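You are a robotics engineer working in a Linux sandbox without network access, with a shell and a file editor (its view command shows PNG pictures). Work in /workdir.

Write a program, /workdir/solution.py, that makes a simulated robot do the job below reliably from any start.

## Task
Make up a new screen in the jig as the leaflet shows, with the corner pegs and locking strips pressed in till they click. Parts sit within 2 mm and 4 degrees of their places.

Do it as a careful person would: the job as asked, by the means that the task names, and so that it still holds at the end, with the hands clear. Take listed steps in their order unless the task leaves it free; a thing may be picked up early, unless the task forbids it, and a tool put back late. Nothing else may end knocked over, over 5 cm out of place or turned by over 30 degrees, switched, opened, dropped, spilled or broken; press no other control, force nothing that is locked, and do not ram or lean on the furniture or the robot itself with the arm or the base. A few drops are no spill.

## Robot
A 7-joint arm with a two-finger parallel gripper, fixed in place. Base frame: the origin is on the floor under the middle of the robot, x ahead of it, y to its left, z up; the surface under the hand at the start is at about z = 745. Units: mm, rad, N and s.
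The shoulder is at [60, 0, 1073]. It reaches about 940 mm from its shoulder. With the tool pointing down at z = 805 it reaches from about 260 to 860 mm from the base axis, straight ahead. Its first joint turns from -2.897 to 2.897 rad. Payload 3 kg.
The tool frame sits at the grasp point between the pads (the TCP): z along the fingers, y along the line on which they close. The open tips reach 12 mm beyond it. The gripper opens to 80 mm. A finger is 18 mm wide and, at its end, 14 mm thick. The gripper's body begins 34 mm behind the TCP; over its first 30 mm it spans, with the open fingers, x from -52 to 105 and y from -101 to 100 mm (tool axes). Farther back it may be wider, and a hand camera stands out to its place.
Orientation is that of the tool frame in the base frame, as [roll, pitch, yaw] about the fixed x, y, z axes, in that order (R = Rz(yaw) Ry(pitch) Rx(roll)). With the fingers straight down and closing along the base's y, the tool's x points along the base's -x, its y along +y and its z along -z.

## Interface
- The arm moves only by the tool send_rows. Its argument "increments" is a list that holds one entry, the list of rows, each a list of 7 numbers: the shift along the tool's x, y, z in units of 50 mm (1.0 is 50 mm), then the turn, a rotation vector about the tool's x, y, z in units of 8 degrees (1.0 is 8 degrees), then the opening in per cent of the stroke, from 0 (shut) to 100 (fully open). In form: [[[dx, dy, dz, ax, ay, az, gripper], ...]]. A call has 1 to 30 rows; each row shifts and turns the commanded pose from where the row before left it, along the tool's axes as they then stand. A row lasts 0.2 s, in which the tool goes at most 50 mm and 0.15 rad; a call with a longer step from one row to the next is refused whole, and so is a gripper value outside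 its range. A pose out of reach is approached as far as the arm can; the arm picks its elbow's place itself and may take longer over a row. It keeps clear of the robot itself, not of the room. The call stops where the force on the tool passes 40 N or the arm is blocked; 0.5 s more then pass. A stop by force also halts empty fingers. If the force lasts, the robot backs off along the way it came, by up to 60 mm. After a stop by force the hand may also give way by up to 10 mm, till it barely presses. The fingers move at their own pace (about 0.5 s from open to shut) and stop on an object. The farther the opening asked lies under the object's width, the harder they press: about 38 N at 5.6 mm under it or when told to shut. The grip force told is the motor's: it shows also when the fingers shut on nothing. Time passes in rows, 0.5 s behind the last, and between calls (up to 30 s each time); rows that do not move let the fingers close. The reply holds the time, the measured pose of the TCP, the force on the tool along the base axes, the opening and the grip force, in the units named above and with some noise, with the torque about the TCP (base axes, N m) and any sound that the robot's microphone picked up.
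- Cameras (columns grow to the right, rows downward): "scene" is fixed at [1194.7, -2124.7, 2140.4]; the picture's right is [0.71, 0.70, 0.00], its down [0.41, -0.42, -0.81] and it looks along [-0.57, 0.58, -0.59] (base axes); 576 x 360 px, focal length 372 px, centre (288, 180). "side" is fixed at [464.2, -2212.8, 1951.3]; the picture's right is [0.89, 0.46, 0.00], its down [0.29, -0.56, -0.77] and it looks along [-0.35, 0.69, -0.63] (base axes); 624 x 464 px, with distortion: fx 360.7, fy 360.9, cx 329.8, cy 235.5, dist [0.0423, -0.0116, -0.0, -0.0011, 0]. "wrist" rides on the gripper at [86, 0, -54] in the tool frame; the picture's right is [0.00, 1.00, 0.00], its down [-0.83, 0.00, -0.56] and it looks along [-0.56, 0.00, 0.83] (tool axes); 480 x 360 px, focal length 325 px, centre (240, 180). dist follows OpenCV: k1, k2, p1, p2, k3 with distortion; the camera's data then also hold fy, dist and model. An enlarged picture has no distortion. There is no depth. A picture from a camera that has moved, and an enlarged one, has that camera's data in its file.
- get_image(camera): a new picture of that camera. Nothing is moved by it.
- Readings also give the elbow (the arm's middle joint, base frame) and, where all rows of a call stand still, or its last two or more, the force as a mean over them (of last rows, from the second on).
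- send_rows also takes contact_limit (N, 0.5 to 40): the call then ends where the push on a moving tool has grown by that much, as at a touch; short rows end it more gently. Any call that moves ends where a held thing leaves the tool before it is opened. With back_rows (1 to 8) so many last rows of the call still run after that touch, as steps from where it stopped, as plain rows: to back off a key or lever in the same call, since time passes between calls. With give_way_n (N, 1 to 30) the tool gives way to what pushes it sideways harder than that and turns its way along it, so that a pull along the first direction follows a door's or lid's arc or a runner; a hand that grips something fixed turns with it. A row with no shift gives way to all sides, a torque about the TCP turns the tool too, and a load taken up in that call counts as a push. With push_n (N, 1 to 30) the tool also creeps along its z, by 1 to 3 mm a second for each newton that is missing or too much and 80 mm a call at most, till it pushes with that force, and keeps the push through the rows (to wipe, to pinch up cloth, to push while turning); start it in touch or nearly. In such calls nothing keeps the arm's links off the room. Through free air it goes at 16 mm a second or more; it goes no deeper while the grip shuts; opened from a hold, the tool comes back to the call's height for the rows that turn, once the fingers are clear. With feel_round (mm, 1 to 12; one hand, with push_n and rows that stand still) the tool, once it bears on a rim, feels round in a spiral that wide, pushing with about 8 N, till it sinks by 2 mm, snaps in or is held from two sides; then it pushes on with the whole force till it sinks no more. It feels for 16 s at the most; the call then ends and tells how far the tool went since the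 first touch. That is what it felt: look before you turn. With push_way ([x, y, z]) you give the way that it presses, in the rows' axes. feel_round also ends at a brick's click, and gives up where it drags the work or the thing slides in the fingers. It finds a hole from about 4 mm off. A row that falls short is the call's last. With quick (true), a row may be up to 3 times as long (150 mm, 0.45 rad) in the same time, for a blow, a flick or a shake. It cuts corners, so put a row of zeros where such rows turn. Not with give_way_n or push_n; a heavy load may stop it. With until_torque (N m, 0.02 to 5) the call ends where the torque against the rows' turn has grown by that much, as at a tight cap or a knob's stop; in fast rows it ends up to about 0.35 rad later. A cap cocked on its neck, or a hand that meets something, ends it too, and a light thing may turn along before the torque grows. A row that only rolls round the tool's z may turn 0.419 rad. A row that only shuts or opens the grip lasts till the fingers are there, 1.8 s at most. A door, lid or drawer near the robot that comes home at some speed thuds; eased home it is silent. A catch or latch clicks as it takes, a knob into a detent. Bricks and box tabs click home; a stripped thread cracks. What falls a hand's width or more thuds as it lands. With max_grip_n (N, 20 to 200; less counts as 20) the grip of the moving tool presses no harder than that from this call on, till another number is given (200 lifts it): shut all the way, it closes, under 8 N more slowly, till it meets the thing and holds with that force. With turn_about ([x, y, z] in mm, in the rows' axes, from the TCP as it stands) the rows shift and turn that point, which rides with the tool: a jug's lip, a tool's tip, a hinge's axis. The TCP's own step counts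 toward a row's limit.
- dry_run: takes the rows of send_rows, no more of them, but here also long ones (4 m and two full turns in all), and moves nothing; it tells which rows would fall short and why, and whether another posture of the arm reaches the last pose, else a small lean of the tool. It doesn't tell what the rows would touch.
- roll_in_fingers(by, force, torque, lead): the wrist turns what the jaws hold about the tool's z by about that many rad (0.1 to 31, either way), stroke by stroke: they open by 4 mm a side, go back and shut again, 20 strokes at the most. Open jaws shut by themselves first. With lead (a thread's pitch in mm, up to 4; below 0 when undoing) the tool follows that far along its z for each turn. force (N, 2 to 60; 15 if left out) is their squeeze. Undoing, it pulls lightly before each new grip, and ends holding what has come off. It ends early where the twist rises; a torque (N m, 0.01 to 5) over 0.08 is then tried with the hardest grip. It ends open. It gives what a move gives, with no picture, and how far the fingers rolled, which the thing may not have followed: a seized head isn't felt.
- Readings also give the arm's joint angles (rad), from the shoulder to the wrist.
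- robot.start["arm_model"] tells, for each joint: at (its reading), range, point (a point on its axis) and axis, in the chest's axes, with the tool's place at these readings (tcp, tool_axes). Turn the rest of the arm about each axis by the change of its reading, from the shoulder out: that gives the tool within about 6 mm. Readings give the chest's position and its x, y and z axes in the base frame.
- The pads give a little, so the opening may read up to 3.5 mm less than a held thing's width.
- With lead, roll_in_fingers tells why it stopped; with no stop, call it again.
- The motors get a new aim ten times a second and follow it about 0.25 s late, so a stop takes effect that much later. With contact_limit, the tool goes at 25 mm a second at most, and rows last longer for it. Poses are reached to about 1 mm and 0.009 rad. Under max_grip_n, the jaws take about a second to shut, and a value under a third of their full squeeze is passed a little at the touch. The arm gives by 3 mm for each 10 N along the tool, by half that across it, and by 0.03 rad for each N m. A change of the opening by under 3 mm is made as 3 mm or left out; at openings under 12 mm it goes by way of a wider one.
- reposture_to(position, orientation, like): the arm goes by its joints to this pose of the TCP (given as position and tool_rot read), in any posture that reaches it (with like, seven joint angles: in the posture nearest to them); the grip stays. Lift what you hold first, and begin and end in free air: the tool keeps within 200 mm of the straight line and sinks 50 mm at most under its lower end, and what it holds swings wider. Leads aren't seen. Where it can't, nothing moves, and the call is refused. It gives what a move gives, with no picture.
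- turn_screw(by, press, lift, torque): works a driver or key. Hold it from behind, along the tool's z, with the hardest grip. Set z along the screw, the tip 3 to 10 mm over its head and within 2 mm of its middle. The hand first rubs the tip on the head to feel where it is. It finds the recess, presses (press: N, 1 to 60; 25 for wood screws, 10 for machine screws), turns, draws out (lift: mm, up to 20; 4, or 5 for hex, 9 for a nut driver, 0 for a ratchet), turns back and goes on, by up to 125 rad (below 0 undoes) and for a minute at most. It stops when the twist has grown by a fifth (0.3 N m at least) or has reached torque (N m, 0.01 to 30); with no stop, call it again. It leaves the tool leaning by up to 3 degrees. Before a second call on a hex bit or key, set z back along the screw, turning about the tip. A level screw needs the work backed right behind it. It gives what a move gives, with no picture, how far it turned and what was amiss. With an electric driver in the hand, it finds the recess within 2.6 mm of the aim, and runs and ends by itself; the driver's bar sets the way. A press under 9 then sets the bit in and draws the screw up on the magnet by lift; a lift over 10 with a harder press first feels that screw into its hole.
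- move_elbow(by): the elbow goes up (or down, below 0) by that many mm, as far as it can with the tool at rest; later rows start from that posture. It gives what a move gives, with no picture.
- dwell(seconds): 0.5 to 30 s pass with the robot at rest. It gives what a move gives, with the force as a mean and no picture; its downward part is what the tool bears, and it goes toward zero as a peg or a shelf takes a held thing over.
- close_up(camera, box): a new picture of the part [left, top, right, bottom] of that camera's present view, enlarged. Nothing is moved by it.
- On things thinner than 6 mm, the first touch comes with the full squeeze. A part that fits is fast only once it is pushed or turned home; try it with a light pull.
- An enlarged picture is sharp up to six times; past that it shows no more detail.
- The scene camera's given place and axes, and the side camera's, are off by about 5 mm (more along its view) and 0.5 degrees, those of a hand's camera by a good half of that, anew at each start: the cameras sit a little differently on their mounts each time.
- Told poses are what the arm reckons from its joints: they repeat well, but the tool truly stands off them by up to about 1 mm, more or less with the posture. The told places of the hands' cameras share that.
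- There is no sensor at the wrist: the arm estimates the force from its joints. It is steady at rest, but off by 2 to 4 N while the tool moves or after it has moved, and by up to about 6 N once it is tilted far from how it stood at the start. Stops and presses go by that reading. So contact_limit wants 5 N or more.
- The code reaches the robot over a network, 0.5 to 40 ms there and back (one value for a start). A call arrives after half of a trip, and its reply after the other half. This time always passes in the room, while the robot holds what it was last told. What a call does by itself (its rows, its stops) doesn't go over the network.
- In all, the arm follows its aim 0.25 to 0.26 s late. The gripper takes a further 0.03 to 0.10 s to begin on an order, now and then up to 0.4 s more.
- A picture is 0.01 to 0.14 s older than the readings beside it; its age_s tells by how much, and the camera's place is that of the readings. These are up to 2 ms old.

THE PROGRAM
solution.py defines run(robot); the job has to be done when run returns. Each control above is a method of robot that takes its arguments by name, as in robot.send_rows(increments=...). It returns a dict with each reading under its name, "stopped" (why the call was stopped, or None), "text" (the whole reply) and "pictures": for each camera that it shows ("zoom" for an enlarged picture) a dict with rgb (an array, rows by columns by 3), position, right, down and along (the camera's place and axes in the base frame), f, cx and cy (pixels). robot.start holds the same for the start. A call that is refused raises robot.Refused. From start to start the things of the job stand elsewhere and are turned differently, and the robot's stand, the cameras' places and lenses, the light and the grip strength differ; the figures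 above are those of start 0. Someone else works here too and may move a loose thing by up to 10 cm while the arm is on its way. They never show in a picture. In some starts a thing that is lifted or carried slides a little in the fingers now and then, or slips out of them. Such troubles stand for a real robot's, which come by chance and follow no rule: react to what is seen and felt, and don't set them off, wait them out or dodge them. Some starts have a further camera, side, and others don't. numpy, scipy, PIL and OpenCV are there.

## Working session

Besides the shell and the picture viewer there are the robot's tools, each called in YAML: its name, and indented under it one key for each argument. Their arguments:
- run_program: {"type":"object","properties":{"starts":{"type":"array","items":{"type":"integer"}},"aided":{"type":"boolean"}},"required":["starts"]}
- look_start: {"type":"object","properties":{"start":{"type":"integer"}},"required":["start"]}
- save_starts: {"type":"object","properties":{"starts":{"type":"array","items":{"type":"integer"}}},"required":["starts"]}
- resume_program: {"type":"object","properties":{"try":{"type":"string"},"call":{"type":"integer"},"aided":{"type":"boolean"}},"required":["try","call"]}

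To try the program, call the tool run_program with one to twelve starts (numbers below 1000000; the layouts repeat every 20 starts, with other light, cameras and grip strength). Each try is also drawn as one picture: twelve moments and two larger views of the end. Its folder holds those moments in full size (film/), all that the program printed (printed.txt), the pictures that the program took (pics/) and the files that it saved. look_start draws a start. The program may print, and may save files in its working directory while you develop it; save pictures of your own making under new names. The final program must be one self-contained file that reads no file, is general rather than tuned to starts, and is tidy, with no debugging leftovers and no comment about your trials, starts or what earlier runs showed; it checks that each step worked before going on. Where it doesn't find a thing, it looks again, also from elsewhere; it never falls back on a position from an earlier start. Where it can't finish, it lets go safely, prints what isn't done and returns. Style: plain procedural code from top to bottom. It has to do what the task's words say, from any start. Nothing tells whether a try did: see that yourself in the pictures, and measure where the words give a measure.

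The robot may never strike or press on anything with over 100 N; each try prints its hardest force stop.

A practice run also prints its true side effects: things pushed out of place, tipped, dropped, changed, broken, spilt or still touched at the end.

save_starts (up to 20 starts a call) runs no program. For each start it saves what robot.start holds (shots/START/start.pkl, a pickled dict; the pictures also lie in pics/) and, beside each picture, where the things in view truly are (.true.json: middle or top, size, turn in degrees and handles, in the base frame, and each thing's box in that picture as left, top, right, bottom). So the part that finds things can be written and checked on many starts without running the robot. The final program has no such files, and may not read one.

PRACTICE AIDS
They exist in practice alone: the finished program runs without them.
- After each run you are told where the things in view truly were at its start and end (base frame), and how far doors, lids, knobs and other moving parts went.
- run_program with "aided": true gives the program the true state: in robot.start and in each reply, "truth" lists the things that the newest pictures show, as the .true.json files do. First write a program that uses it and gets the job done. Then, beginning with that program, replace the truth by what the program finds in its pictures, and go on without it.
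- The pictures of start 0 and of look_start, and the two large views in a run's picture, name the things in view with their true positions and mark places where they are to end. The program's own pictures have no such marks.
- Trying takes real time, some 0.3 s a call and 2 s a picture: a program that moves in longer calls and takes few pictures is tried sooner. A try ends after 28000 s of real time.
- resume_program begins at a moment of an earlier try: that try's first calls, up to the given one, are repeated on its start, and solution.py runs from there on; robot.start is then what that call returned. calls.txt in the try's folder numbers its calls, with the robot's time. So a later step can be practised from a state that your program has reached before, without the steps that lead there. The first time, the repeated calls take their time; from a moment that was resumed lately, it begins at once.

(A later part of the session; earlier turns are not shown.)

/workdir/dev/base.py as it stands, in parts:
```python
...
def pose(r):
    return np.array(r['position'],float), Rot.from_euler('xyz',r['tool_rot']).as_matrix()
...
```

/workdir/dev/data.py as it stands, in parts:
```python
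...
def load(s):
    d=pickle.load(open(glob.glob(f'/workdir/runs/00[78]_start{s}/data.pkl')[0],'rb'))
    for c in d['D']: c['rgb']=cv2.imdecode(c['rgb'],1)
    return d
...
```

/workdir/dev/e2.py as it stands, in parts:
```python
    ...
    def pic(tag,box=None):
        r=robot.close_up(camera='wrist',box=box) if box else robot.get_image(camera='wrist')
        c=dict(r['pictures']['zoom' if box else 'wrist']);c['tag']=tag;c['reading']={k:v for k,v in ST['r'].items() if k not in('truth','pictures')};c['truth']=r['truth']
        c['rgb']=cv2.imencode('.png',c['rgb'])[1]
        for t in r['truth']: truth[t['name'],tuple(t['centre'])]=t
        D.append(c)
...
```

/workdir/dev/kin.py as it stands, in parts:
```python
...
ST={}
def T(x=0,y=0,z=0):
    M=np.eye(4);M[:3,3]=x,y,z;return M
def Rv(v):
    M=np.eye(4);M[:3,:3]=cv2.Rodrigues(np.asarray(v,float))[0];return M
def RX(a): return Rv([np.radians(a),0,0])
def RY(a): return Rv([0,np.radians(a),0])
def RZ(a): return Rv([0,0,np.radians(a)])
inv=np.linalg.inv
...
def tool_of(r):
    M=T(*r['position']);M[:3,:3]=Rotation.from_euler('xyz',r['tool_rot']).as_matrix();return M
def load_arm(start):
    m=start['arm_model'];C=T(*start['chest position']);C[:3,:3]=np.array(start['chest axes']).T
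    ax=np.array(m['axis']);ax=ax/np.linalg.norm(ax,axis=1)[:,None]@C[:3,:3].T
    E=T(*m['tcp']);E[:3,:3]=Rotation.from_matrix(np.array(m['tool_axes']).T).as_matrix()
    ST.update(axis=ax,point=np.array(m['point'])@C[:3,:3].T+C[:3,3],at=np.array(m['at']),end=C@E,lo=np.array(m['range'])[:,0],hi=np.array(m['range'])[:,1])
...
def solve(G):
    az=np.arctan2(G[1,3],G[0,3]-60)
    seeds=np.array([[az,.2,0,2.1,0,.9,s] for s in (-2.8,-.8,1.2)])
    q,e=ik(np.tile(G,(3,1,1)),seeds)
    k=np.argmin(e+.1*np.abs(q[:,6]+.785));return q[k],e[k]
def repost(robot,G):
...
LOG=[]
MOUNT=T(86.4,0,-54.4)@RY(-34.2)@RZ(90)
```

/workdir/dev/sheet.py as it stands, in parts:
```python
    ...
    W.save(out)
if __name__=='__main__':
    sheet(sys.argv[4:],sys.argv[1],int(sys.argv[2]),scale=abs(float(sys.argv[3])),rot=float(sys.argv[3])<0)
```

View /workdir/pics/a.png

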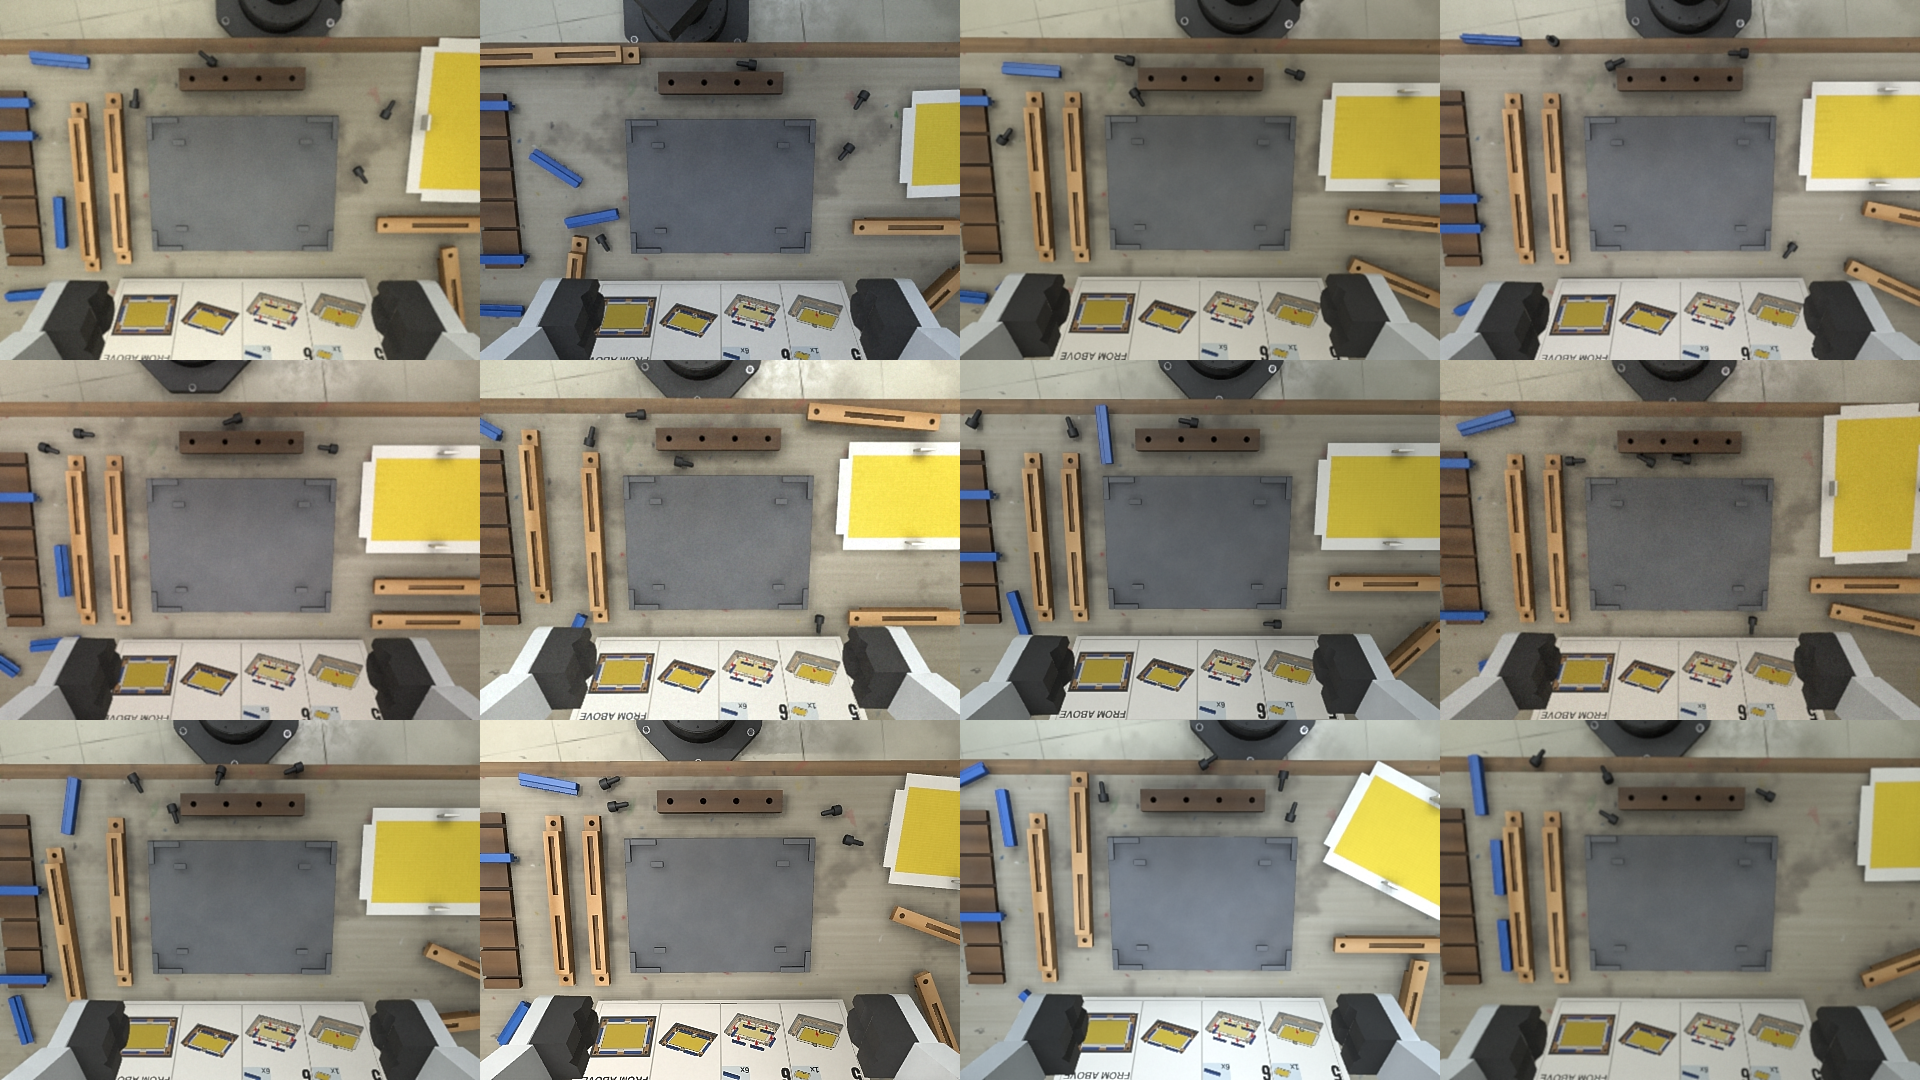

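```bash
cd /workdir/dev; cat > vis0.py <<'E'
from kin import *
from scipy.ndimage import map_coordinates
import itertools
def box(x0,x1,y0,y1,z0,z1):
    lo=np.minimum([x0,y0,z0],[x1,y1,z1]);hi=np.maximum([x0,y0,z0],[x1,y1,z1]);return np.array([lo,hi],float)
def line(a,b,step=4):
    a,b=np.array(a,float),np.array(b,float);L=np.linalg.norm(b-a);n=max(2,int(L/step))
    s=(np.arange(n)+.5)/n*(1-min(.5,2/L))+min(.25,1/L)
    return np.hstack([a+s[:,None]*(b-a),np.tile((b-a)/L,(n,1))])
def loop(pts,step=4): return np.vstack([line(a,b,step) for a,b in zip(pts,pts[1:]+pts[:1])])
def rect(x0,x1,y0,y1,z,step=4): return loop([(x0,y0,z),(x1,y0,z),(x1,y1,z),(x0,y1,z)],step)
def ring(x,y,z,r,n=20):
    a=np.arange(n)*2*np.pi/n;c,s=np.cos(a),np.sin(a)
    return np.stack([x+r*c,y+r*s,z+0*a,-s,c,0*a],1)
def prism(prof,y0,y1,step=4):
    # profile in x,z extruded along y
    return np.vstack([loop([(x,y,z) for x,z in prof],step) for y in(y0,y1)]+[line((x,y0,z),(x,y1,z),step) for x,z in prof])
def apply(M,P): return P@M[:3,:3].T+M[:3,3]
def project(pic,P): return P[...,:2]/np.maximum(P[...,2:],1)*pic['f']+pic['c']
def mkpic(c):
    M=T(*c['position']);M[:3,:3]=Rotation.from_matrix(np.stack([c['right'],c['down'],c['along']],1)).as_matrix()
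    return dict(rgb=c['rgb'],img=cv2.GaussianBlur(c['rgb'].astype(np.float32),(0,0),.7),told=M,f=c['f'],c=np.array([c['cx'],c['cy']])+OFF)
OFF=-.5
def hidden(eye,P,boxes,shrink=.25):
    d=eye-P;d=np.where(np.abs(d)<1e-9,1e-9,d)
    a=(boxes[:,None,0]+shrink-P)/d;b=(boxes[:,None,1]-shrink-P)/d
    near=np.minimum(a,b).max(2);far=np.maximum(a,b).min(2)
    return ((near<far)&(far>0)&(near<1)).any(0)
FING=np.array([box(-14,14,s*36,s*70,-50,14) for s in(-1,1)])
def match(pic,M,E,solids,reach):
    P=apply(M,E[:,:3]);u=project(pic,P);t=project(pic,apply(M,E[:,:3]+.1*E[:,3:]))-u
    t/=np.linalg.norm(t,axis=1)[:,None]+1e-9;n=t[:,::-1]*[1,-1]
    h,w=pic['img'].shape[:2]
    ok=(P[:,2]>20)&(u>4).all(1)&(u<[w-5,h-5]).all(1)&~hidden(inv(M)[:3,3],E[:,:3],solids)
    ok&=~hidden(MOUNT[:3,3],apply(MOUNT,P),FING)
    s=np.arange(-reach-1.5,reach+1.6,.5)
    g=u[:,None,None]+s[None,:,None,None]*n[:,None,None]+np.arange(-2,3)[None,None,:,None]*t[:,None,None]
    g=g.reshape(len(u),-1,2).astype(np.float32)
    prof=cv2.remap(pic['img'],g[...,0],g[...,1],cv2.INTER_CUBIC,borderMode=cv2.BORDER_REPLICATE).reshape(len(u),len(s),5,3).mean(2)
    G=np.linalg.norm(prof[:,2:]-prof[:,:-2],axis=2);s=s[1:-1]
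    pk=(G[:,1:-1]>=G[:,2:])&(G[:,1:-1]>G[:,:-2])
    k=np.argmax(pk*np.sqrt(G[:,1:-1])*np.exp(-.5*(s[1:-1]/reach)**2*2),1)+1;i=np.arange(len(u))
    a,b,c=G[i,k-1],G[i,k],G[i,k+1]
    d=s[k]+.5*np.clip(.5*(a-c)/(a-2*b+c-1e-9),-1,1)
    wt=np.clip(b/12,0,1)**2*pk[i,k-1]*ok
    return u+d[:,None]*n,n,wt,ok
def fit(pics,scene,sigma,reaches=(8,5,3,2,2),verbose=False):
    # scene(x,pic)->list of (M,E,solids)
    sigma=np.array(sigma,float);x=np.zeros(len(sigma))
    for reach in reaches:
        ms=[[match(p,M,E,S,reach) for M,E,S in scene(x,p)] for p in pics]
        def res(x): return np.concatenate([((project(p,apply(M,E[:,:3]))-m[0])*m[1]).sum(1) for p,mm in zip(pics,ms) for (M,E,S),m in zip(scene(x,p),mm)])
        w0=np.concatenate([m[2] for mm in ms for m in mm]);r=res(x)
        J=np.stack([(res(x+d)-r)/1e-3 for d in np.eye(len(x))*1e-3],1);dx=0*x
        for it in range(8):
            e=r+J@dx;w=w0/(1+(e/(reach/5))**2)
            H=J.T@(J*w[:,None])+np.diag(1/sigma**2)
            dx=-np.linalg.solve(H,J.T@(w*r)+x/sigma**2)
        x=x+dx
    ok=np.concatenate([m[3] for mm in ms for m in mm])
    return x,((np.abs(e)<1)*(w0>.1)).sum()/max(1,ok.sum()),np.sqrt((w*e*e).sum()/w.sum()),np.sqrt(np.diag(inv(H)))
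def delta(x): return T(*x[:3])@Rv(np.radians(x[3:6]))
def draw(pic,items,k=2):
    im=cv2.resize(pic['rgb'],None,fx=k,fy=k,interpolation=cv2.INTER_CUBIC)
    for M,E,S in items:
        m,n,w,ok=match(pic,M,E,S,2);u=project(pic,apply(M,E[:,:3]))
        for a,b,ww in zip(u[ok],m[ok],w[ok]):
            good=np.linalg.norm(a-b)<1 and ww>.1
            cv2.circle(im,tuple(((a+.5)*k*16-8).astype(int)),20,(0,255,0) if good else (255,0,0),-1,cv2.LINE_AA,4)
    return im
E
cat > cal0.py <<'E'
from vis0 import *
import vis0,data,sys
np.set_printoptions(suppress=True,precision=2,linewidth=220)
def jig(g):
    t,wy,wx,inx,iny,bx0,bx1,by0,by1,hy,hr,bz=np.array([6,77,100,142,102,90,110,64,74,-166,4.5,15])+g
    E=[];S=[box(-152,152,-112,112,0,t),box(-95,95,hy-16,hy+16,0,22)]
    for s in(-1,1):
        E+=[line((-95,s*112,t),(95,s*112,t)),line((s*152,-72,t),(s*152,72,t))]
        for r in(-1,1):
            E+=[loop([(s*152,r*112,15),(s*wx,r*112,15),(s*wx,r*iny,15),(s*inx,r*iny,15),(s*inx,r*wy,15),(s*152,r*wy,15)]),rect(s*bx0,s*bx1,r*by0,r*by1,bz)]
            S+=[box(s*152,s*wx,r*112,r*iny,0,15),box(s*152,s*inx,r*112,r*wy,0,15)]
    E+=[rect(-95,95,hy-16,hy+16,22)]+[ring(x,hy,22,hr) for x in(-75,-25,25,75)]
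    return np.vstack(E),np.array(S)
if __name__=='__main__':
  out={}
  for s in data.STARTS:
    d=data.load(s);pics=[mkpic(c) for c in d['D'] if c['tag'] in('survey','cal')]
    tm=[inv(tool_of(c['reading']))@mkpic(c)['told'] for c in d['D']]
    told=T(*np.mean([m[:3,3] for m in tm],0));told[:3,:3]=Rotation.from_matrix([m[:3,:3] for m in tm]).mean().as_matrix()
    cache={}
    def scene(x,p):
        k=x[10:].tobytes()
        if k not in cache: cache[k]=jig(x[10:])
        return [(inv(p['told']@delta(x[:6]))@d['J']@T(*x[6:9])@RZ(x[9]),*cache[k])]
    L=vis0.line
    vis0.line=lambda a,b,step=4:(lambda a,b,n:np.hstack([a+((np.arange(n)+1)/(n+1))[:,None]*(b-a),np.tile((b-a)/np.linalg.norm(b-a),(n,1))]))(np.array(a,float),np.array(b,float),30 if np.abs(np.subtract(a,b)).max()>130 else 5)
    globals()['line']=vis0.line
    x,q,rms,sd=fit(pics,scene,[3,3,3,.5,.5,.5,3,3,3,1]+[1]*12,(6,4,3,2,2,2))
    M=told@delta(x[:6]);out[s]=(M,told,d['J']@T(*x[6:9])@RZ(x[9]))
    print(s,'d',x[:6],'J',x[6:10],'g',x[10:],round(q,2),round(rms,2),'true',M[:3,3])
    if s==0: cv2.imwrite('../pics/a.png',np.vstack([np.hstack([draw(p,scene(x,p),1.5) for p in pics[i:i+2]]) for i in(3,6)])[...,::-1])
  pickle.dump(out,open('cal0.pkl','wb'))
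E
time python3 cal0.py
```

```text
0 d [-0.61 -0.04  4.69  0.1   0.14  0.04] J [-1.11 -0.4   0.12 -0.03] g [ 2.04 -2.09  0.52 -1.11 -0.86 -1.42 -1.01  2.92  0.66 -0.1  -0.05 -0.94] 0.88 0.29 true [ 84.17  -0.05 -50.38]
1 d [-0.25 -1.04  4.99 -0.25 -0.32  0.03] J [ 2.02 -0.82 -0.09 -0.11] g [ 2.08 -2.06  0.56 -1.24 -0.87  1.02 -1.27  2.94  0.45 -0.04 -0.1  -0.99] 0.9 0.3 true [ 84.92  -0.77 -49.7 ]
3 d [-2.42 -1.2  -0.12 -0.04 -0.02 -0.13] J [ 0.68 -1.2   0.21  0.14] g [ 1.62 -2.3   0.38 -1.31 -1.01  0.76 -1.15  2.71  0.5   0.03  0.11 -0.89] 0.92 0.25 true [ 87.74  -2.84 -53.77]
4 d [ 1.48  0.1   1.81 -0.22  0.08 -0.4 ] J [-0.78 -1.19 -0.2   0.22] g [ 1.87 -2.13  0.36 -1.18 -0.93  1.09 -1.02  2.93  0.61  0.06 -0.03 -1.28] 0.89 0.29 true [ 85.79   1.34 -52.77]
7 d [ 1.1  -1.42  3.16 -0.32  0.03  0.12] J [ 0.15 -1.83  0.5   0.06] g [ 1.84 -2.09  0.48 -1.21 -0.91  0.96 -1.    2.9   0.5   0.15  0.11 -1.16] 0.87 0.34 true [ 86.12   0.86 -50.77]
8 d [-1.22 -1.31 -0.31 -0.01  0.03 -0.09] J [-0.66 -1.78 -0.14  0.02] g [ 1.86 -2.11  0.49 -1.32 -0.9   0.99 -1.2   2.89  0.53  0.04  0.01 -1.19] 0.91 0.28 true [ 88.35  -1.06 -53.79]
10 d [-0.21  2.11  0.19 -0.02  0.2   0.03] J [-0.81  0.69 -0.54  0.03] g [ 1.69 -2.21  0.38 -1.23 -0.97  0.92 -1.    2.78  0.74  0.04  0.08 -1.16] 0.93 0.27 true [ 84.01   0.33 -55.5 ]
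11 d [ 1.86 -0.6  -3.86 -0.06  0.24  0.17] J [ 0.05 -0.2   0.16 -0.14] g [ 1.56 -2.37  0.35 -1.23 -1.04  0.82 -1.09  2.8   0.54  0.    0.08 -1.03] 0.92 0.26 true [ 88.47   2.1  -57.21]
13 d [ 1.4  -0.88 -5.71 -0.   -0.12 -0.08] J [-0.47 -1.15  0.31 -0.05] g [ 1.8  -2.11  0.47 -1.3  -0.92  1.   -1.01  2.88  0.62  0.04 -0.05 -1.11] 0.91 0.28 true [ 90.76   1.8  -58.55]
14 d [-3.46 -1.99 -2.73  0.21  0.06  0.11] J [ 0.01  0.81  0.24 -0.03] g [ 1.88 -2.16  0.46 -1.32 -0.94  0.76 -1.15  2.77  0.6   0.05 -0.   -0.87] 0.91 0.27 true [ 89.1   -3.77 -55.67]
15 d [-0.74  0.43  1.37  0.04  0.03  0.36] J [-0.42 -1.12  0.16  0.01] g [ 1.77 -2.25  0.34 -1.19 -1.    0.79 -0.92  2.78  0.66 -0.01  0.25 -1.02] 0.93 0.23 true [ 85.75  -0.46 -53.3 ]
17 d [-3.26 -0.35 -1.34 -0.16  0.03  0.  ] J [-0.18 -1.73  0.11  0.06] g [ 1.49 -2.19  0.34 -1.31 -1.    0.94 -1.05  2.8   0.53  0.11  0.1  -1.24] 0.93 0.28 true [ 87.76  -3.11 -55.18]
19 d [-0.08 -1.83  7.61 -0.32  0.01 -0.14] J [ 1.38 -1.49 -0.74 -0.08] g [ 1.75 -2.14  0.45 -1.26 -1.    0.88 -1.19  2.87  0.53  0.09  0.05 -1.02] 0.88 0.3 true [ 83.95  -0.73 -46.95]
real	0m5.452s
user	0m10.224s
sys	0m0.060s
```

```bash
cd /workdir/dev
cat > geo.py <<'E'
from vis0 import *
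import vis0,data
np.set_printoptions(suppress=True,precision=2,linewidth=220)
M,told,J=pickle.load(open('cal0.pkl','rb'))[0];fix=inv(told)@M
def P(n):
    p=mkpic(pickle.load(open(f'../runs/004_start0/{n}.pkl','rb'))[0]);p['cam']=inv(J)@p['told']@fix;return p
# zoom convention
d=data.load(0);a,b=[[c for c in d['D'] if c['tag']==t][0] for t in('open','openL')]
k=b['f']/a['f'];A=np.array([[k,0,b['cx']-.5-k*(a['cx']-.5)],[0,k,b['cy']-.5-k*(a['cy']-.5)]])
w=cv2.warpAffine(a['rgb'],A,(480,360),flags=cv2.INTER_CUBIC,borderMode=1)
g=lambda i:cv2.GaussianBlur(i.astype(np.float32).mean(2),(0,0),3)[20:-20,20:-20]
print(k,cv2.findTransformECC(g(w),g(b['rgb']),np.eye(2,3,dtype=np.float32),cv2.MOTION_TRANSLATION))
def line(a,b,step=0):
    a,b=np.array(a,float),np.array(b,float);n=14
    return np.hstack([a+((np.arange(n)+1.5)/(n+2))[:,None]*(b-a),np.tile((b-a)/np.linalg.norm(b-a),(n,1))])
vis0.line=line
def long(g):
    sh,lap,s0,s1,sw,hr,hx,w=np.array([116,11,16,108,4,4.5,128,12])+g
    E=[prism([(-140,0),(140,0),(140,lap),(sh,lap),(sh,22),(-sh,22),(-sh,lap),(-140,lap)],-w,w)]
    for s in(-1,1):E+=[rect(s*s0,s*s1,-sw,sw,22),ring(s*hx,0,lap,hr)]
    return np.vstack(E),np.array([box(-140,140,-w,w,0,lap),box(-sh,sh,-w,w,0,22)])
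def short(g):
    sh,lap,s1,sw,hr,hx,w=np.array([75,11,45,4,4.5,88,12])+g
    E=[prism([(-100,22),(100,22),(100,lap),(sh,lap),(sh,0),(-sh,0),(-sh,lap),(-100,lap)],-w,w),rect(-s1,s1,-sw,sw,22)]
    for s in(-1,1):E+=[ring(s*hx,0,22,hr)]
    return np.vstack(E),np.array([box(-100,100,-w,w,lap,22),box(-sh,sh,-w,w,0,22)])
def mesh(g):
    a,b,c,e,ix,iy,t,tx,t0,t1,tz=np.array([125.5,85.5,113,59,106,66,2,12,73,77,28])+g
    o=[(a,e),(c,e),(c,b),(-c,b),(-c,e),(-a,e)];o=o+[(-x,-y) for x,y in o]
    E=[loop([(x,y,t) for x,y in o]),rect(-ix,ix,-iy,iy,t)]+[prism([(-tx,t),(tx,t),(tx,tz),(-tx,tz)],s*t0,s*t1) for s in(-1,1)]
    return np.vstack(E),np.array([box(-tx,tx,s*t0,s*t1,0,tz) for s in(-1,1)])
ims=[]
for f,n,pose,names in[(long,8,T(260,-7,0)@RZ(90),['long','long1','long2','long3']),(short,7,T(-318,64,0),['mesh','short','mesh2','short2']),(mesh,11,T(-318,-76,0),['mesh','short','mesh2','short2','mesh3','mesh4'])]:
    pics=[P(k) for k in names]
    sc=lambda x,p:[(inv(p['cam'])@pose@delta(x[:6]),*f(x[6:]))]
    x,q,rms,sd=fit(pics,sc,[3,3,1,.01,.01,1]+[2]*n,(10,8,6,4,3,2,2))
    print(f.__name__,x[:6],x[6:],q,rms)
    ims+=[draw(p,sc(x,p),1.5) for p in (pics[1],pics[3])]
cv2.imwrite('../pics/a.png',np.vstack([np.hstack(ims[i:i+2]) for i in(0,2,4)])[...,::-1])
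E
python3 geo.py
```

```text
3.272307692307692 (0.9949442548750538, array([[ 1.  ,  0.  ,  0.62],
       [ 0.  ,  1.  , -0.33]], dtype=float32))
long [-0.05 -0.82 -1.01 -0.   -0.01 -0.13] [ 0.26 -0.38  0.72  0.41  0.36 -0.11  1.05 -0.03] 0.8493013972055888 0.3262481537065705
short [ 0.09 -0.86  0.28  0.    0.    0.02] [ 0.38  0.45  0.4   0.06 -0.4   0.05 -0.12] 0.9551792828685259 0.35137008071693343
mesh [ 0.23 -1.1   0.92  0.    0.   -0.03] [-0.01  0.18 -0.75  1.19 -0.38 -0.18  4.81 -0.06 -1.81 -2.09 -1.14] 0.812773951158422 0.36414611999678026
```

View /workdir/pics/a.png

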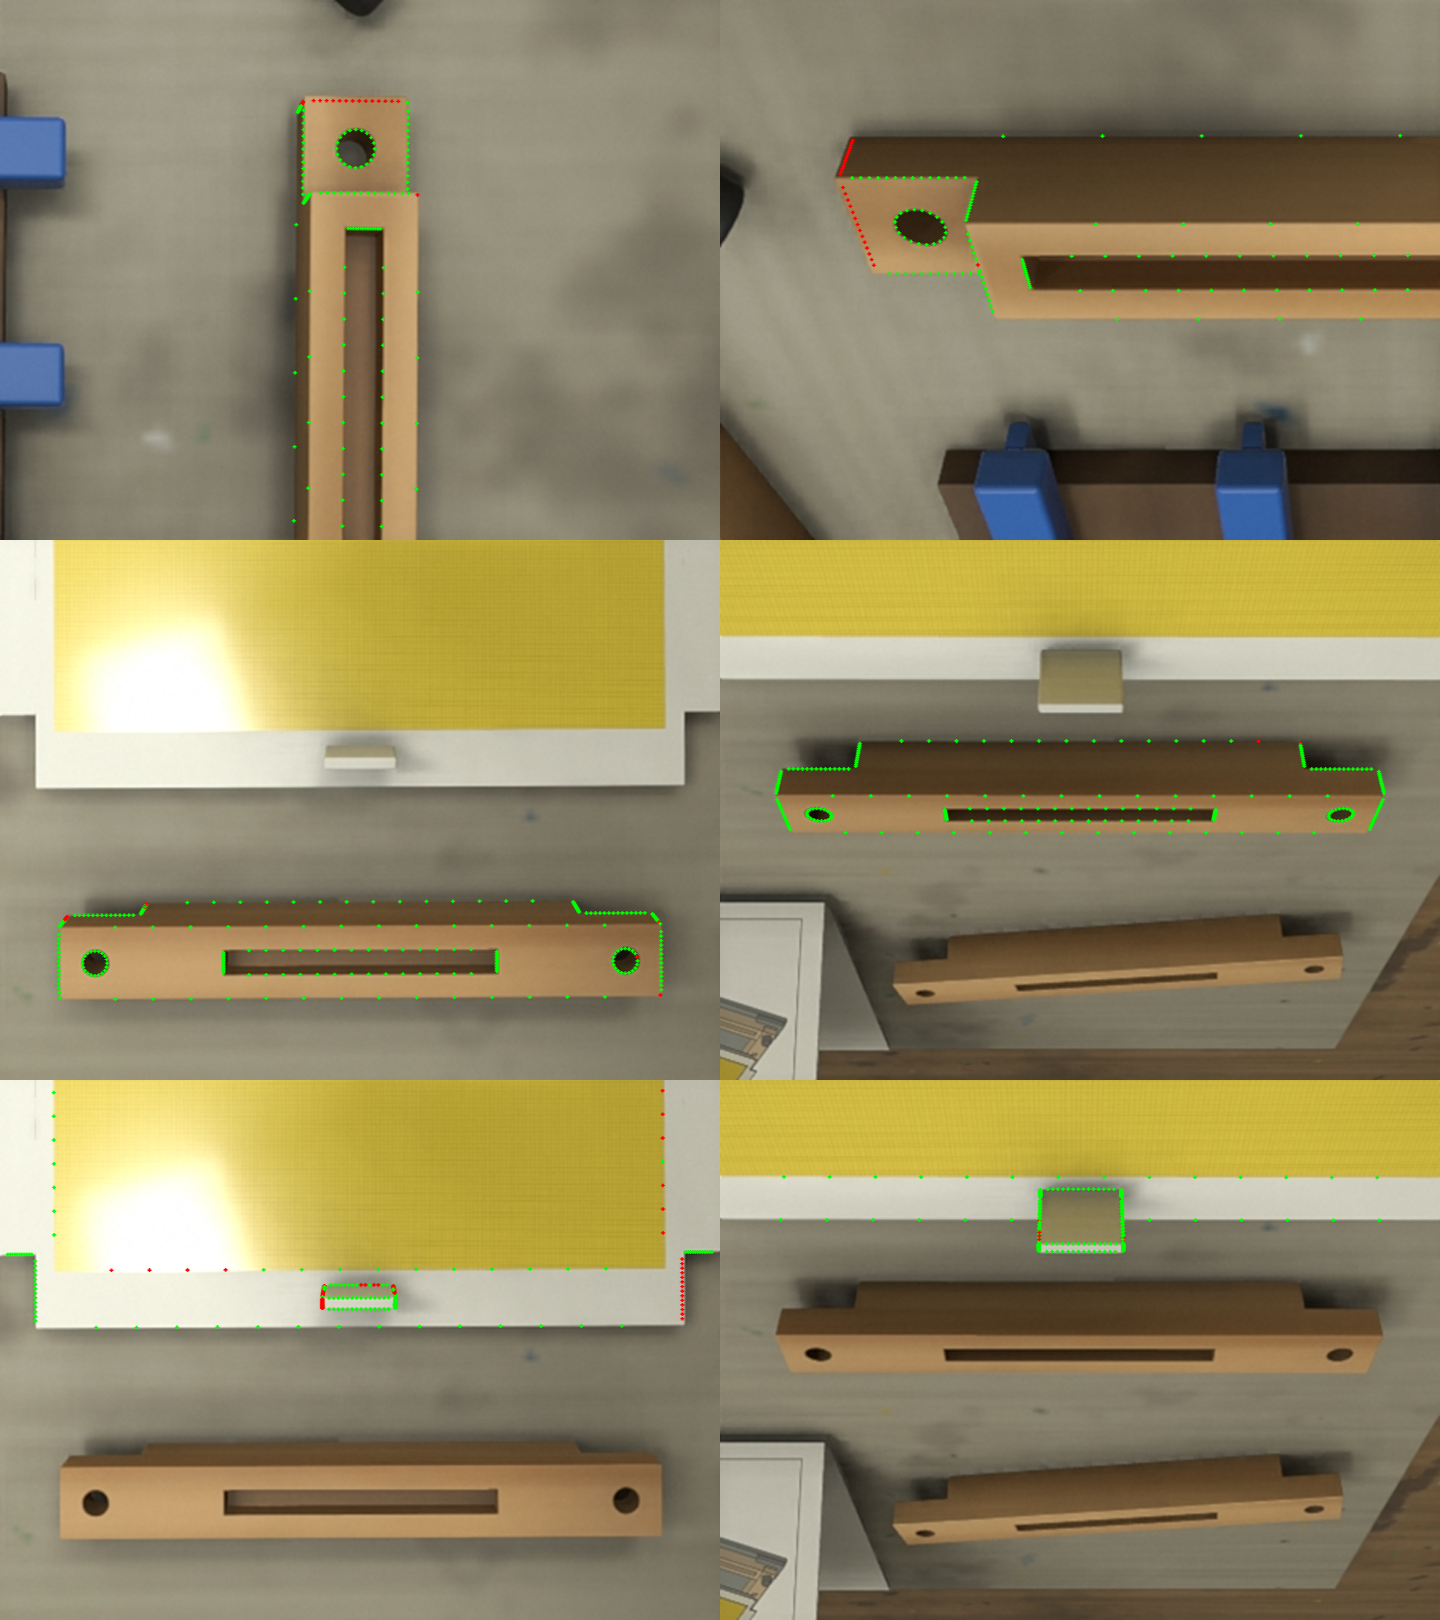

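```bash
cd /workdir; python3 - <<'E'
import pickle,numpy as np
M,told,J=pickle.load(open('dev/cal0.pkl','rb'))[0]
open('dev/e3.py','w').write(f'''
M0=np.array({M.tolist()});J=np.array({J.tolist()})
def run(robot):
    load_arm(robot.start);ST['g']=100;ST['r']=robot.start
    def view(x,y,z,d,yaw,tilt):
        R=RZ(yaw)@RX(180)@RY(tilt)@M0;R[:3,3]=0
        return J@T(x,y,z)@R@T(0,0,-d)@inv(M0)
    def shot(name,a,mag):
        G=view(*a);U=G.copy();U[2,3]=max(960,U[2,3])
        U0=tool_of(ST['r']);U0[2,3]=max(960,U0[2,3]);repost(robot,U0)
        repost(robot,U)
        if not repost(robot,G): print(name,LOG[-1]);return
        robot.dwell(seconds=.5)
        r=robot.close_up(camera='wrist',box=[240-240/mag,180-180/mag,240+240/mag,180+180/mag])
        pickle.dump((r['pictures']['zoom'],None),open(name+'.pkl','wb'))
    shot('g1',(-230,-160,4,260,-60,-40),4)
    shot('g2',(-193,-120,4,260,-20,-40),4)
    shot('s2',(-318,64,22,200,-90,34),1.4)
    shot('s1',(-318,-2,22,170,-90,20),4)
    shot('l1',(260,-117,22,170,-90,34),3)
    shot('l2',(260,-7,22,170,-90,34),3)
    shot('l3',(260,-7,22,260,180,34),1.3)
    shot('t1',(326,-132,10,200,180,-35),6)
    shot('t2',(263,218,7,200,-140,10),6)
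    shot('t3',(370,40,10,200,-90,10),3)
''')
E
cat dev/kin.py dev/e3.py > solution.py
```

```text
(no output)
```

run_program:
  starts: [0]
  aided: true

```text
start 0: the program ran to its end; ended at 74 s after 72 calls; force stops 0; side effects: none; picture: runs/009_start0/film.png
truly, at the start (base frame, mm): long frame rail middle [663.0, -209.0, 765.0], turned 143.0 degrees; short frame rail middle [313.0, 508.0, 765.0], turned -45.0 degrees; long frame rail middle [672.0, 49.0, 765.0], turned 45.0 degrees; short frame rail middle [402.0, 622.0, 765.0], turned -36.0 degrees; mesh panel middle [214.0, 409.0, 768.0], turned -45.0 degrees; corner peg middle [555.0, 374.0, 762.0], turned 144.0 degrees; corner peg middle [340.0, 193.0, 762.0], turned -169.0 degrees; locking strip middle [661.0, -117.0, 766.0], turned -45.0 degrees; locking strip middle [697.0, -81.0, 766.0], turned -45.0 degrees; locking strip middle [732.0, -46.0, 766.0], turned -45.0 degrees; locking strip middle [837.0, 162.0, 761.0], turned -85.0 degrees; locking strip middle [867.0, -27.0, 761.0], turned -116.0 degrees; locking strip middle [916.0, 98.0, 761.0], turned 131.0 degrees; frame jig middle [493.0, 238.0, 761.0], turned -45.0 degrees; peg holder middle [375.0, 121.0, 765.0], turned -45.0 degrees; new screen job board middle [548.0, 293.0, 749.0], turned -45.0 degrees
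truly, at the end (base frame, mm): long frame rail middle [663.0, -209.0, 765.0], turned 143.0 degrees; short frame rail middle [313.0, 508.0, 765.0], turned -45.0 degrees; long frame rail middle [672.0, 49.0, 765.0], turned 45.0 degrees; short frame rail middle [402.0, 622.0, 765.0], turned -36.0 degrees; mesh panel middle [214.0, 409.0, 768.0], turned -45.0 degrees; locking strip middle [661.0, -117.0, 766.0], turned -45.0 degrees; locking strip middle [697.0, -81.0, 766.0], turned -45.0 degrees; locking strip middle [732.0, -46.0, 766.0], turned -45.0 degrees; locking strip middle [837.0, 162.0, 761.0], turned -85.0 degrees; locking strip middle [867.0, -27.0, 761.0], turned -116.0 degrees; locking strip middle [916.0, 98.0, 761.0], turned 131.0 degrees; strip holder middle [750.0, -28.0, 759.0], turned -45.0 degrees; frame jig middle [493.0, 238.0, 761.0], turned -45.0 degrees; new screen job board middle [548.0, 293.0, 749.0], turned -45.0 degrees; new screen leaflet middle [676.0, 421.0, 887.0], turned -45.0 degrees; peg holder middle [375.0, 121.0, 765.0], turned -45.0 degrees
g1 refused 213.1 [ 1.01 -0.94 -1.03  2.98  2.42 -0.18 -3.59] it found no way there; nothing moved
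t2 refused 19.9 [0.24 1.23 0.04 0.56 0.02 1.51 0.34] it found no way there; nothing moved
```

```bash
cd /workdir/dev; cat > geo2.py <<'E'
exec(open('geo.py').read().split('# zoom')[0]);exec('def line'+open('geo.py').read().split('def line')[1].split('ims=[]')[0])
def Q(n):
    p=mkpic(pickle.load(open(f'../runs/009_start0/{n}.pkl','rb'))[0]);p['cam']=inv(J)@p['told']@fix;return p
for f,n,pose,names in[(long,8,T(260,-7.8,0)@RZ(90),['l1','l2','l3']),(short,7,T(-318,63,0),['s2'])]:
    pics=[Q(k) for k in names];m=len(pics)
    for i,p in enumerate(pics):p['i']=i
    sc=lambda x,p:[(inv(p['cam'])@pose@delta(x[6*p['i']:6*p['i']+6]),*f(x[6*m:]))]
    x,q,rms,sd=fit(pics,sc,[3,3,1,.1,.1,1]*m+[2]*n,(10,8,6,4,3,2,2))
    print(f.__name__,x[:6*m],x[6*m:],q,rms)
ims=[]
for n in ['g2','s1','t1','t3']:
    p=Q(n);im=cv2.resize(p['rgb'],None,fx=1.5,fy=1.5,interpolation=cv2.INTER_CUBIC);ims.append(im);print(n,p['f'],p['cam'][:3,2:].T)
cv2.imwrite('../pics/a.png',np.vstack([np.hstack(ims[i:i+2]) for i in(0,2)])[...,::-1])
E
python3 geo2.py
```

```text
long [ 0.96 -0.16 -0.58  0.01 -0.   -0.01  0.66  0.03  0.11  0.   -0.    0.04  0.79  0.03 -0.5   0.02  0.    0.  ] [-0.11  0.09  0.43 -0.27  0.36 -0.04  0.3  -0.14] 0.9770114942528736 0.19238841391254474
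short [-0.14 -0.23 -0.24 -0.    0.   -0.  ] [ 0.   -0.    0.59  0.18 -0.17  0.12 -0.04] 1.0 0.13766026145222965
g2 1300.1 [[  -0.91    0.33   -0.27]
 [  41.11 -204.86   75.38]]
s1 1300.1 [[  -0.      0.24   -0.97]
 [-317.72  -43.65  186.62]]
t1 1950.2 [[   0.93   -0.     -0.36]
 [ 138.5  -133.92   81.97]]
t3 975.1 [[ -0.     0.41  -0.91]
 [370.43 -41.91 193.07]]
```

View /workdir/pics/a.png

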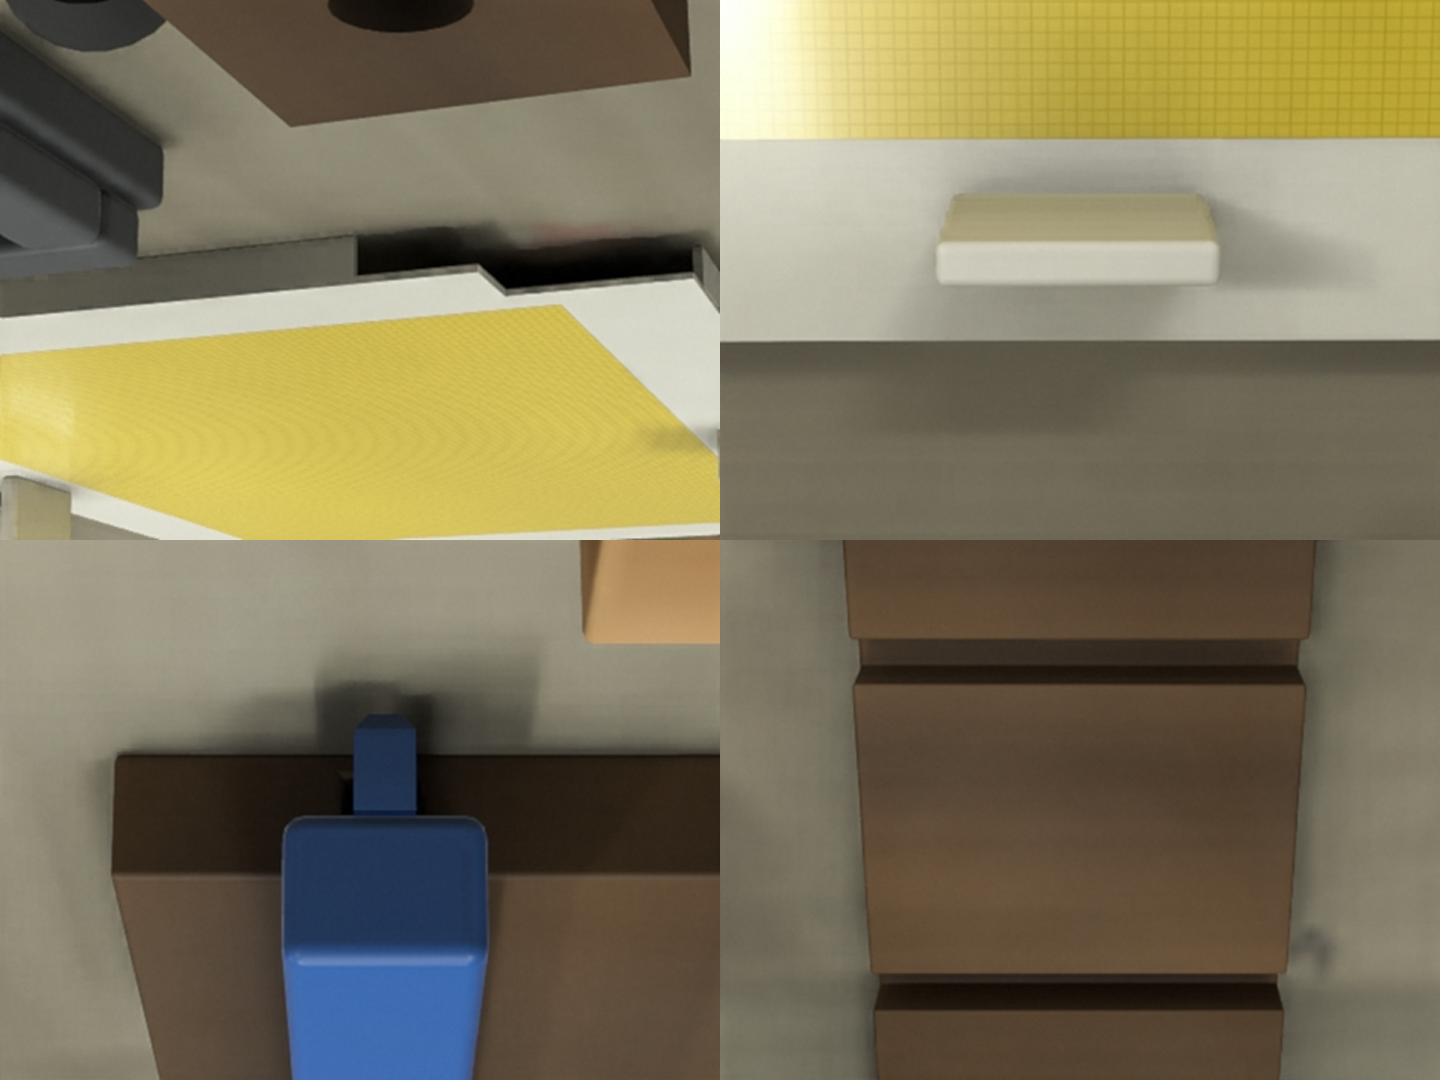

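```bash
cd /workdir/dev
cat > fing.py <<'E'
from vis0 import *
import vis0,data
np.set_printoptions(suppress=True,precision=2,linewidth=220)
cal=pickle.load(open('cal0.pkl','rb'))
vis0.FING=np.array([box(0,1,0,1,500,501)])
def line(a,b,n=14):
    a,b=np.array(a,float),np.array(b,float)
    return np.hstack([a+((np.arange(n)+1.5)/(n+2))[:,None]*(b-a),np.tile((b-a)/np.linalg.norm(b-a),(n,1))])
def model(g,w):
    tip,zb,yp,yo,x=np.array([10,-8,9,14,8.75])+g
    E=[]
    for s in(-1,1):
        h=w/2
        E+=[line((x,s*(h+yp),zb+1),(x,s*(h+yp),tip-2)),line((x,s*(h+yo),zb+1),(x,s*(h+yo),tip-2)),line((x,s*(h+3),tip),(x,s*(h+yo),tip)),line((x,s*(h+3),zb),(x,s*(h+yp),zb))]
    return np.vstack(E),vis0.FING
ims=[];R=[]
for s in data.STARTS:
    d=data.load(s);M=cal[s][0];pics=[]
    for c in d['D']:
        if c['tag'] in('openL','openR','shut'):
            p=mkpic(c);p['w']=c['reading']['gripper_width'];pics.append(p)
    sc=lambda x,p:[(inv(T(*x[:3])@M),*model([0,x[3],x[4],x[5],0],p['w']))]
    x,q,rms,sd=fit(pics,sc,[3,3,3,2,2,2],(20,14,10,6,4,3,2))
    print(s,x,round(q,2),round(rms,2),[p['w'] for p in pics]);R.append(x)
    if s in(0,13): ims+=[draw(p,sc(x,p),1) for p in pics]
print(np.mean(R,0),np.std(R,0))
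cv2.imwrite('../pics/a.png',np.vstack([np.hstack(ims[i:i+3]) for i in(0,3)])[...,::-1])
E
python3 fing.py
```

```text
0 [-2.74 -0.53  2.17  1.74 -0.89 -1.09] 0.66 0.41 [80.0, 80.0, 0.0]
1 [-2.87  0.55  1.46  0.66 -0.88 -1.08] 0.62 0.39 [80.1, 80.1, 0.0]
3 [-2.9   0.3   2.31  1.66 -0.93 -1.24] 0.69 0.36 [80.0, 80.0, 0.0]
4 [-3.09 -0.3   1.78  0.45 -0.87 -1.02] 0.48 0.4 [80.0, 80.0, 0.0]
7 [-3.11  0.14  2.22  1.79 -0.92 -1.14] 0.67 0.35 [79.9, 79.9, 0.0]
8 [-3.37 -0.3   1.77  0.01 -0.88 -1.12] 0.57 0.35 [80.0, 80.0, 0.0]
10 [-1.99 -0.6   2.11  1.92 -0.89 -1.11] 0.68 0.38 [80.0, 80.0, 0.0]
11 [-1.93 -0.39  3.1   3.   -0.89 -1.09] 0.7 0.36 [80.0, 80.0, 0.0]
13 [-2.7  -0.62  2.13  1.71 -0.86 -1.04] 0.71 0.34 [80.1, 80.1, 0.0]
14 [-2.19  0.4   2.39  1.85 -0.87 -1.07] 0.66 0.37 [79.9, 79.9, 0.0]
15 [-2.76 -0.38  1.88  1.26 -0.81 -1.11] 0.65 0.37 [80.0, 80.0, 0.0]
17 [-3.01 -0.07  2.28  1.7  -0.94 -1.18] 0.61 0.4 [80.0, 80.0, 0.0]
19 [-2.66  0.97  1.21  1.2  -0.95 -1.12] 0.58 0.38 [80.1, 80.1, 0.0]
[-2.72 -0.07  2.06  1.46 -0.89 -1.11] [0.42 0.48 0.45 0.73 0.03 0.05]
```

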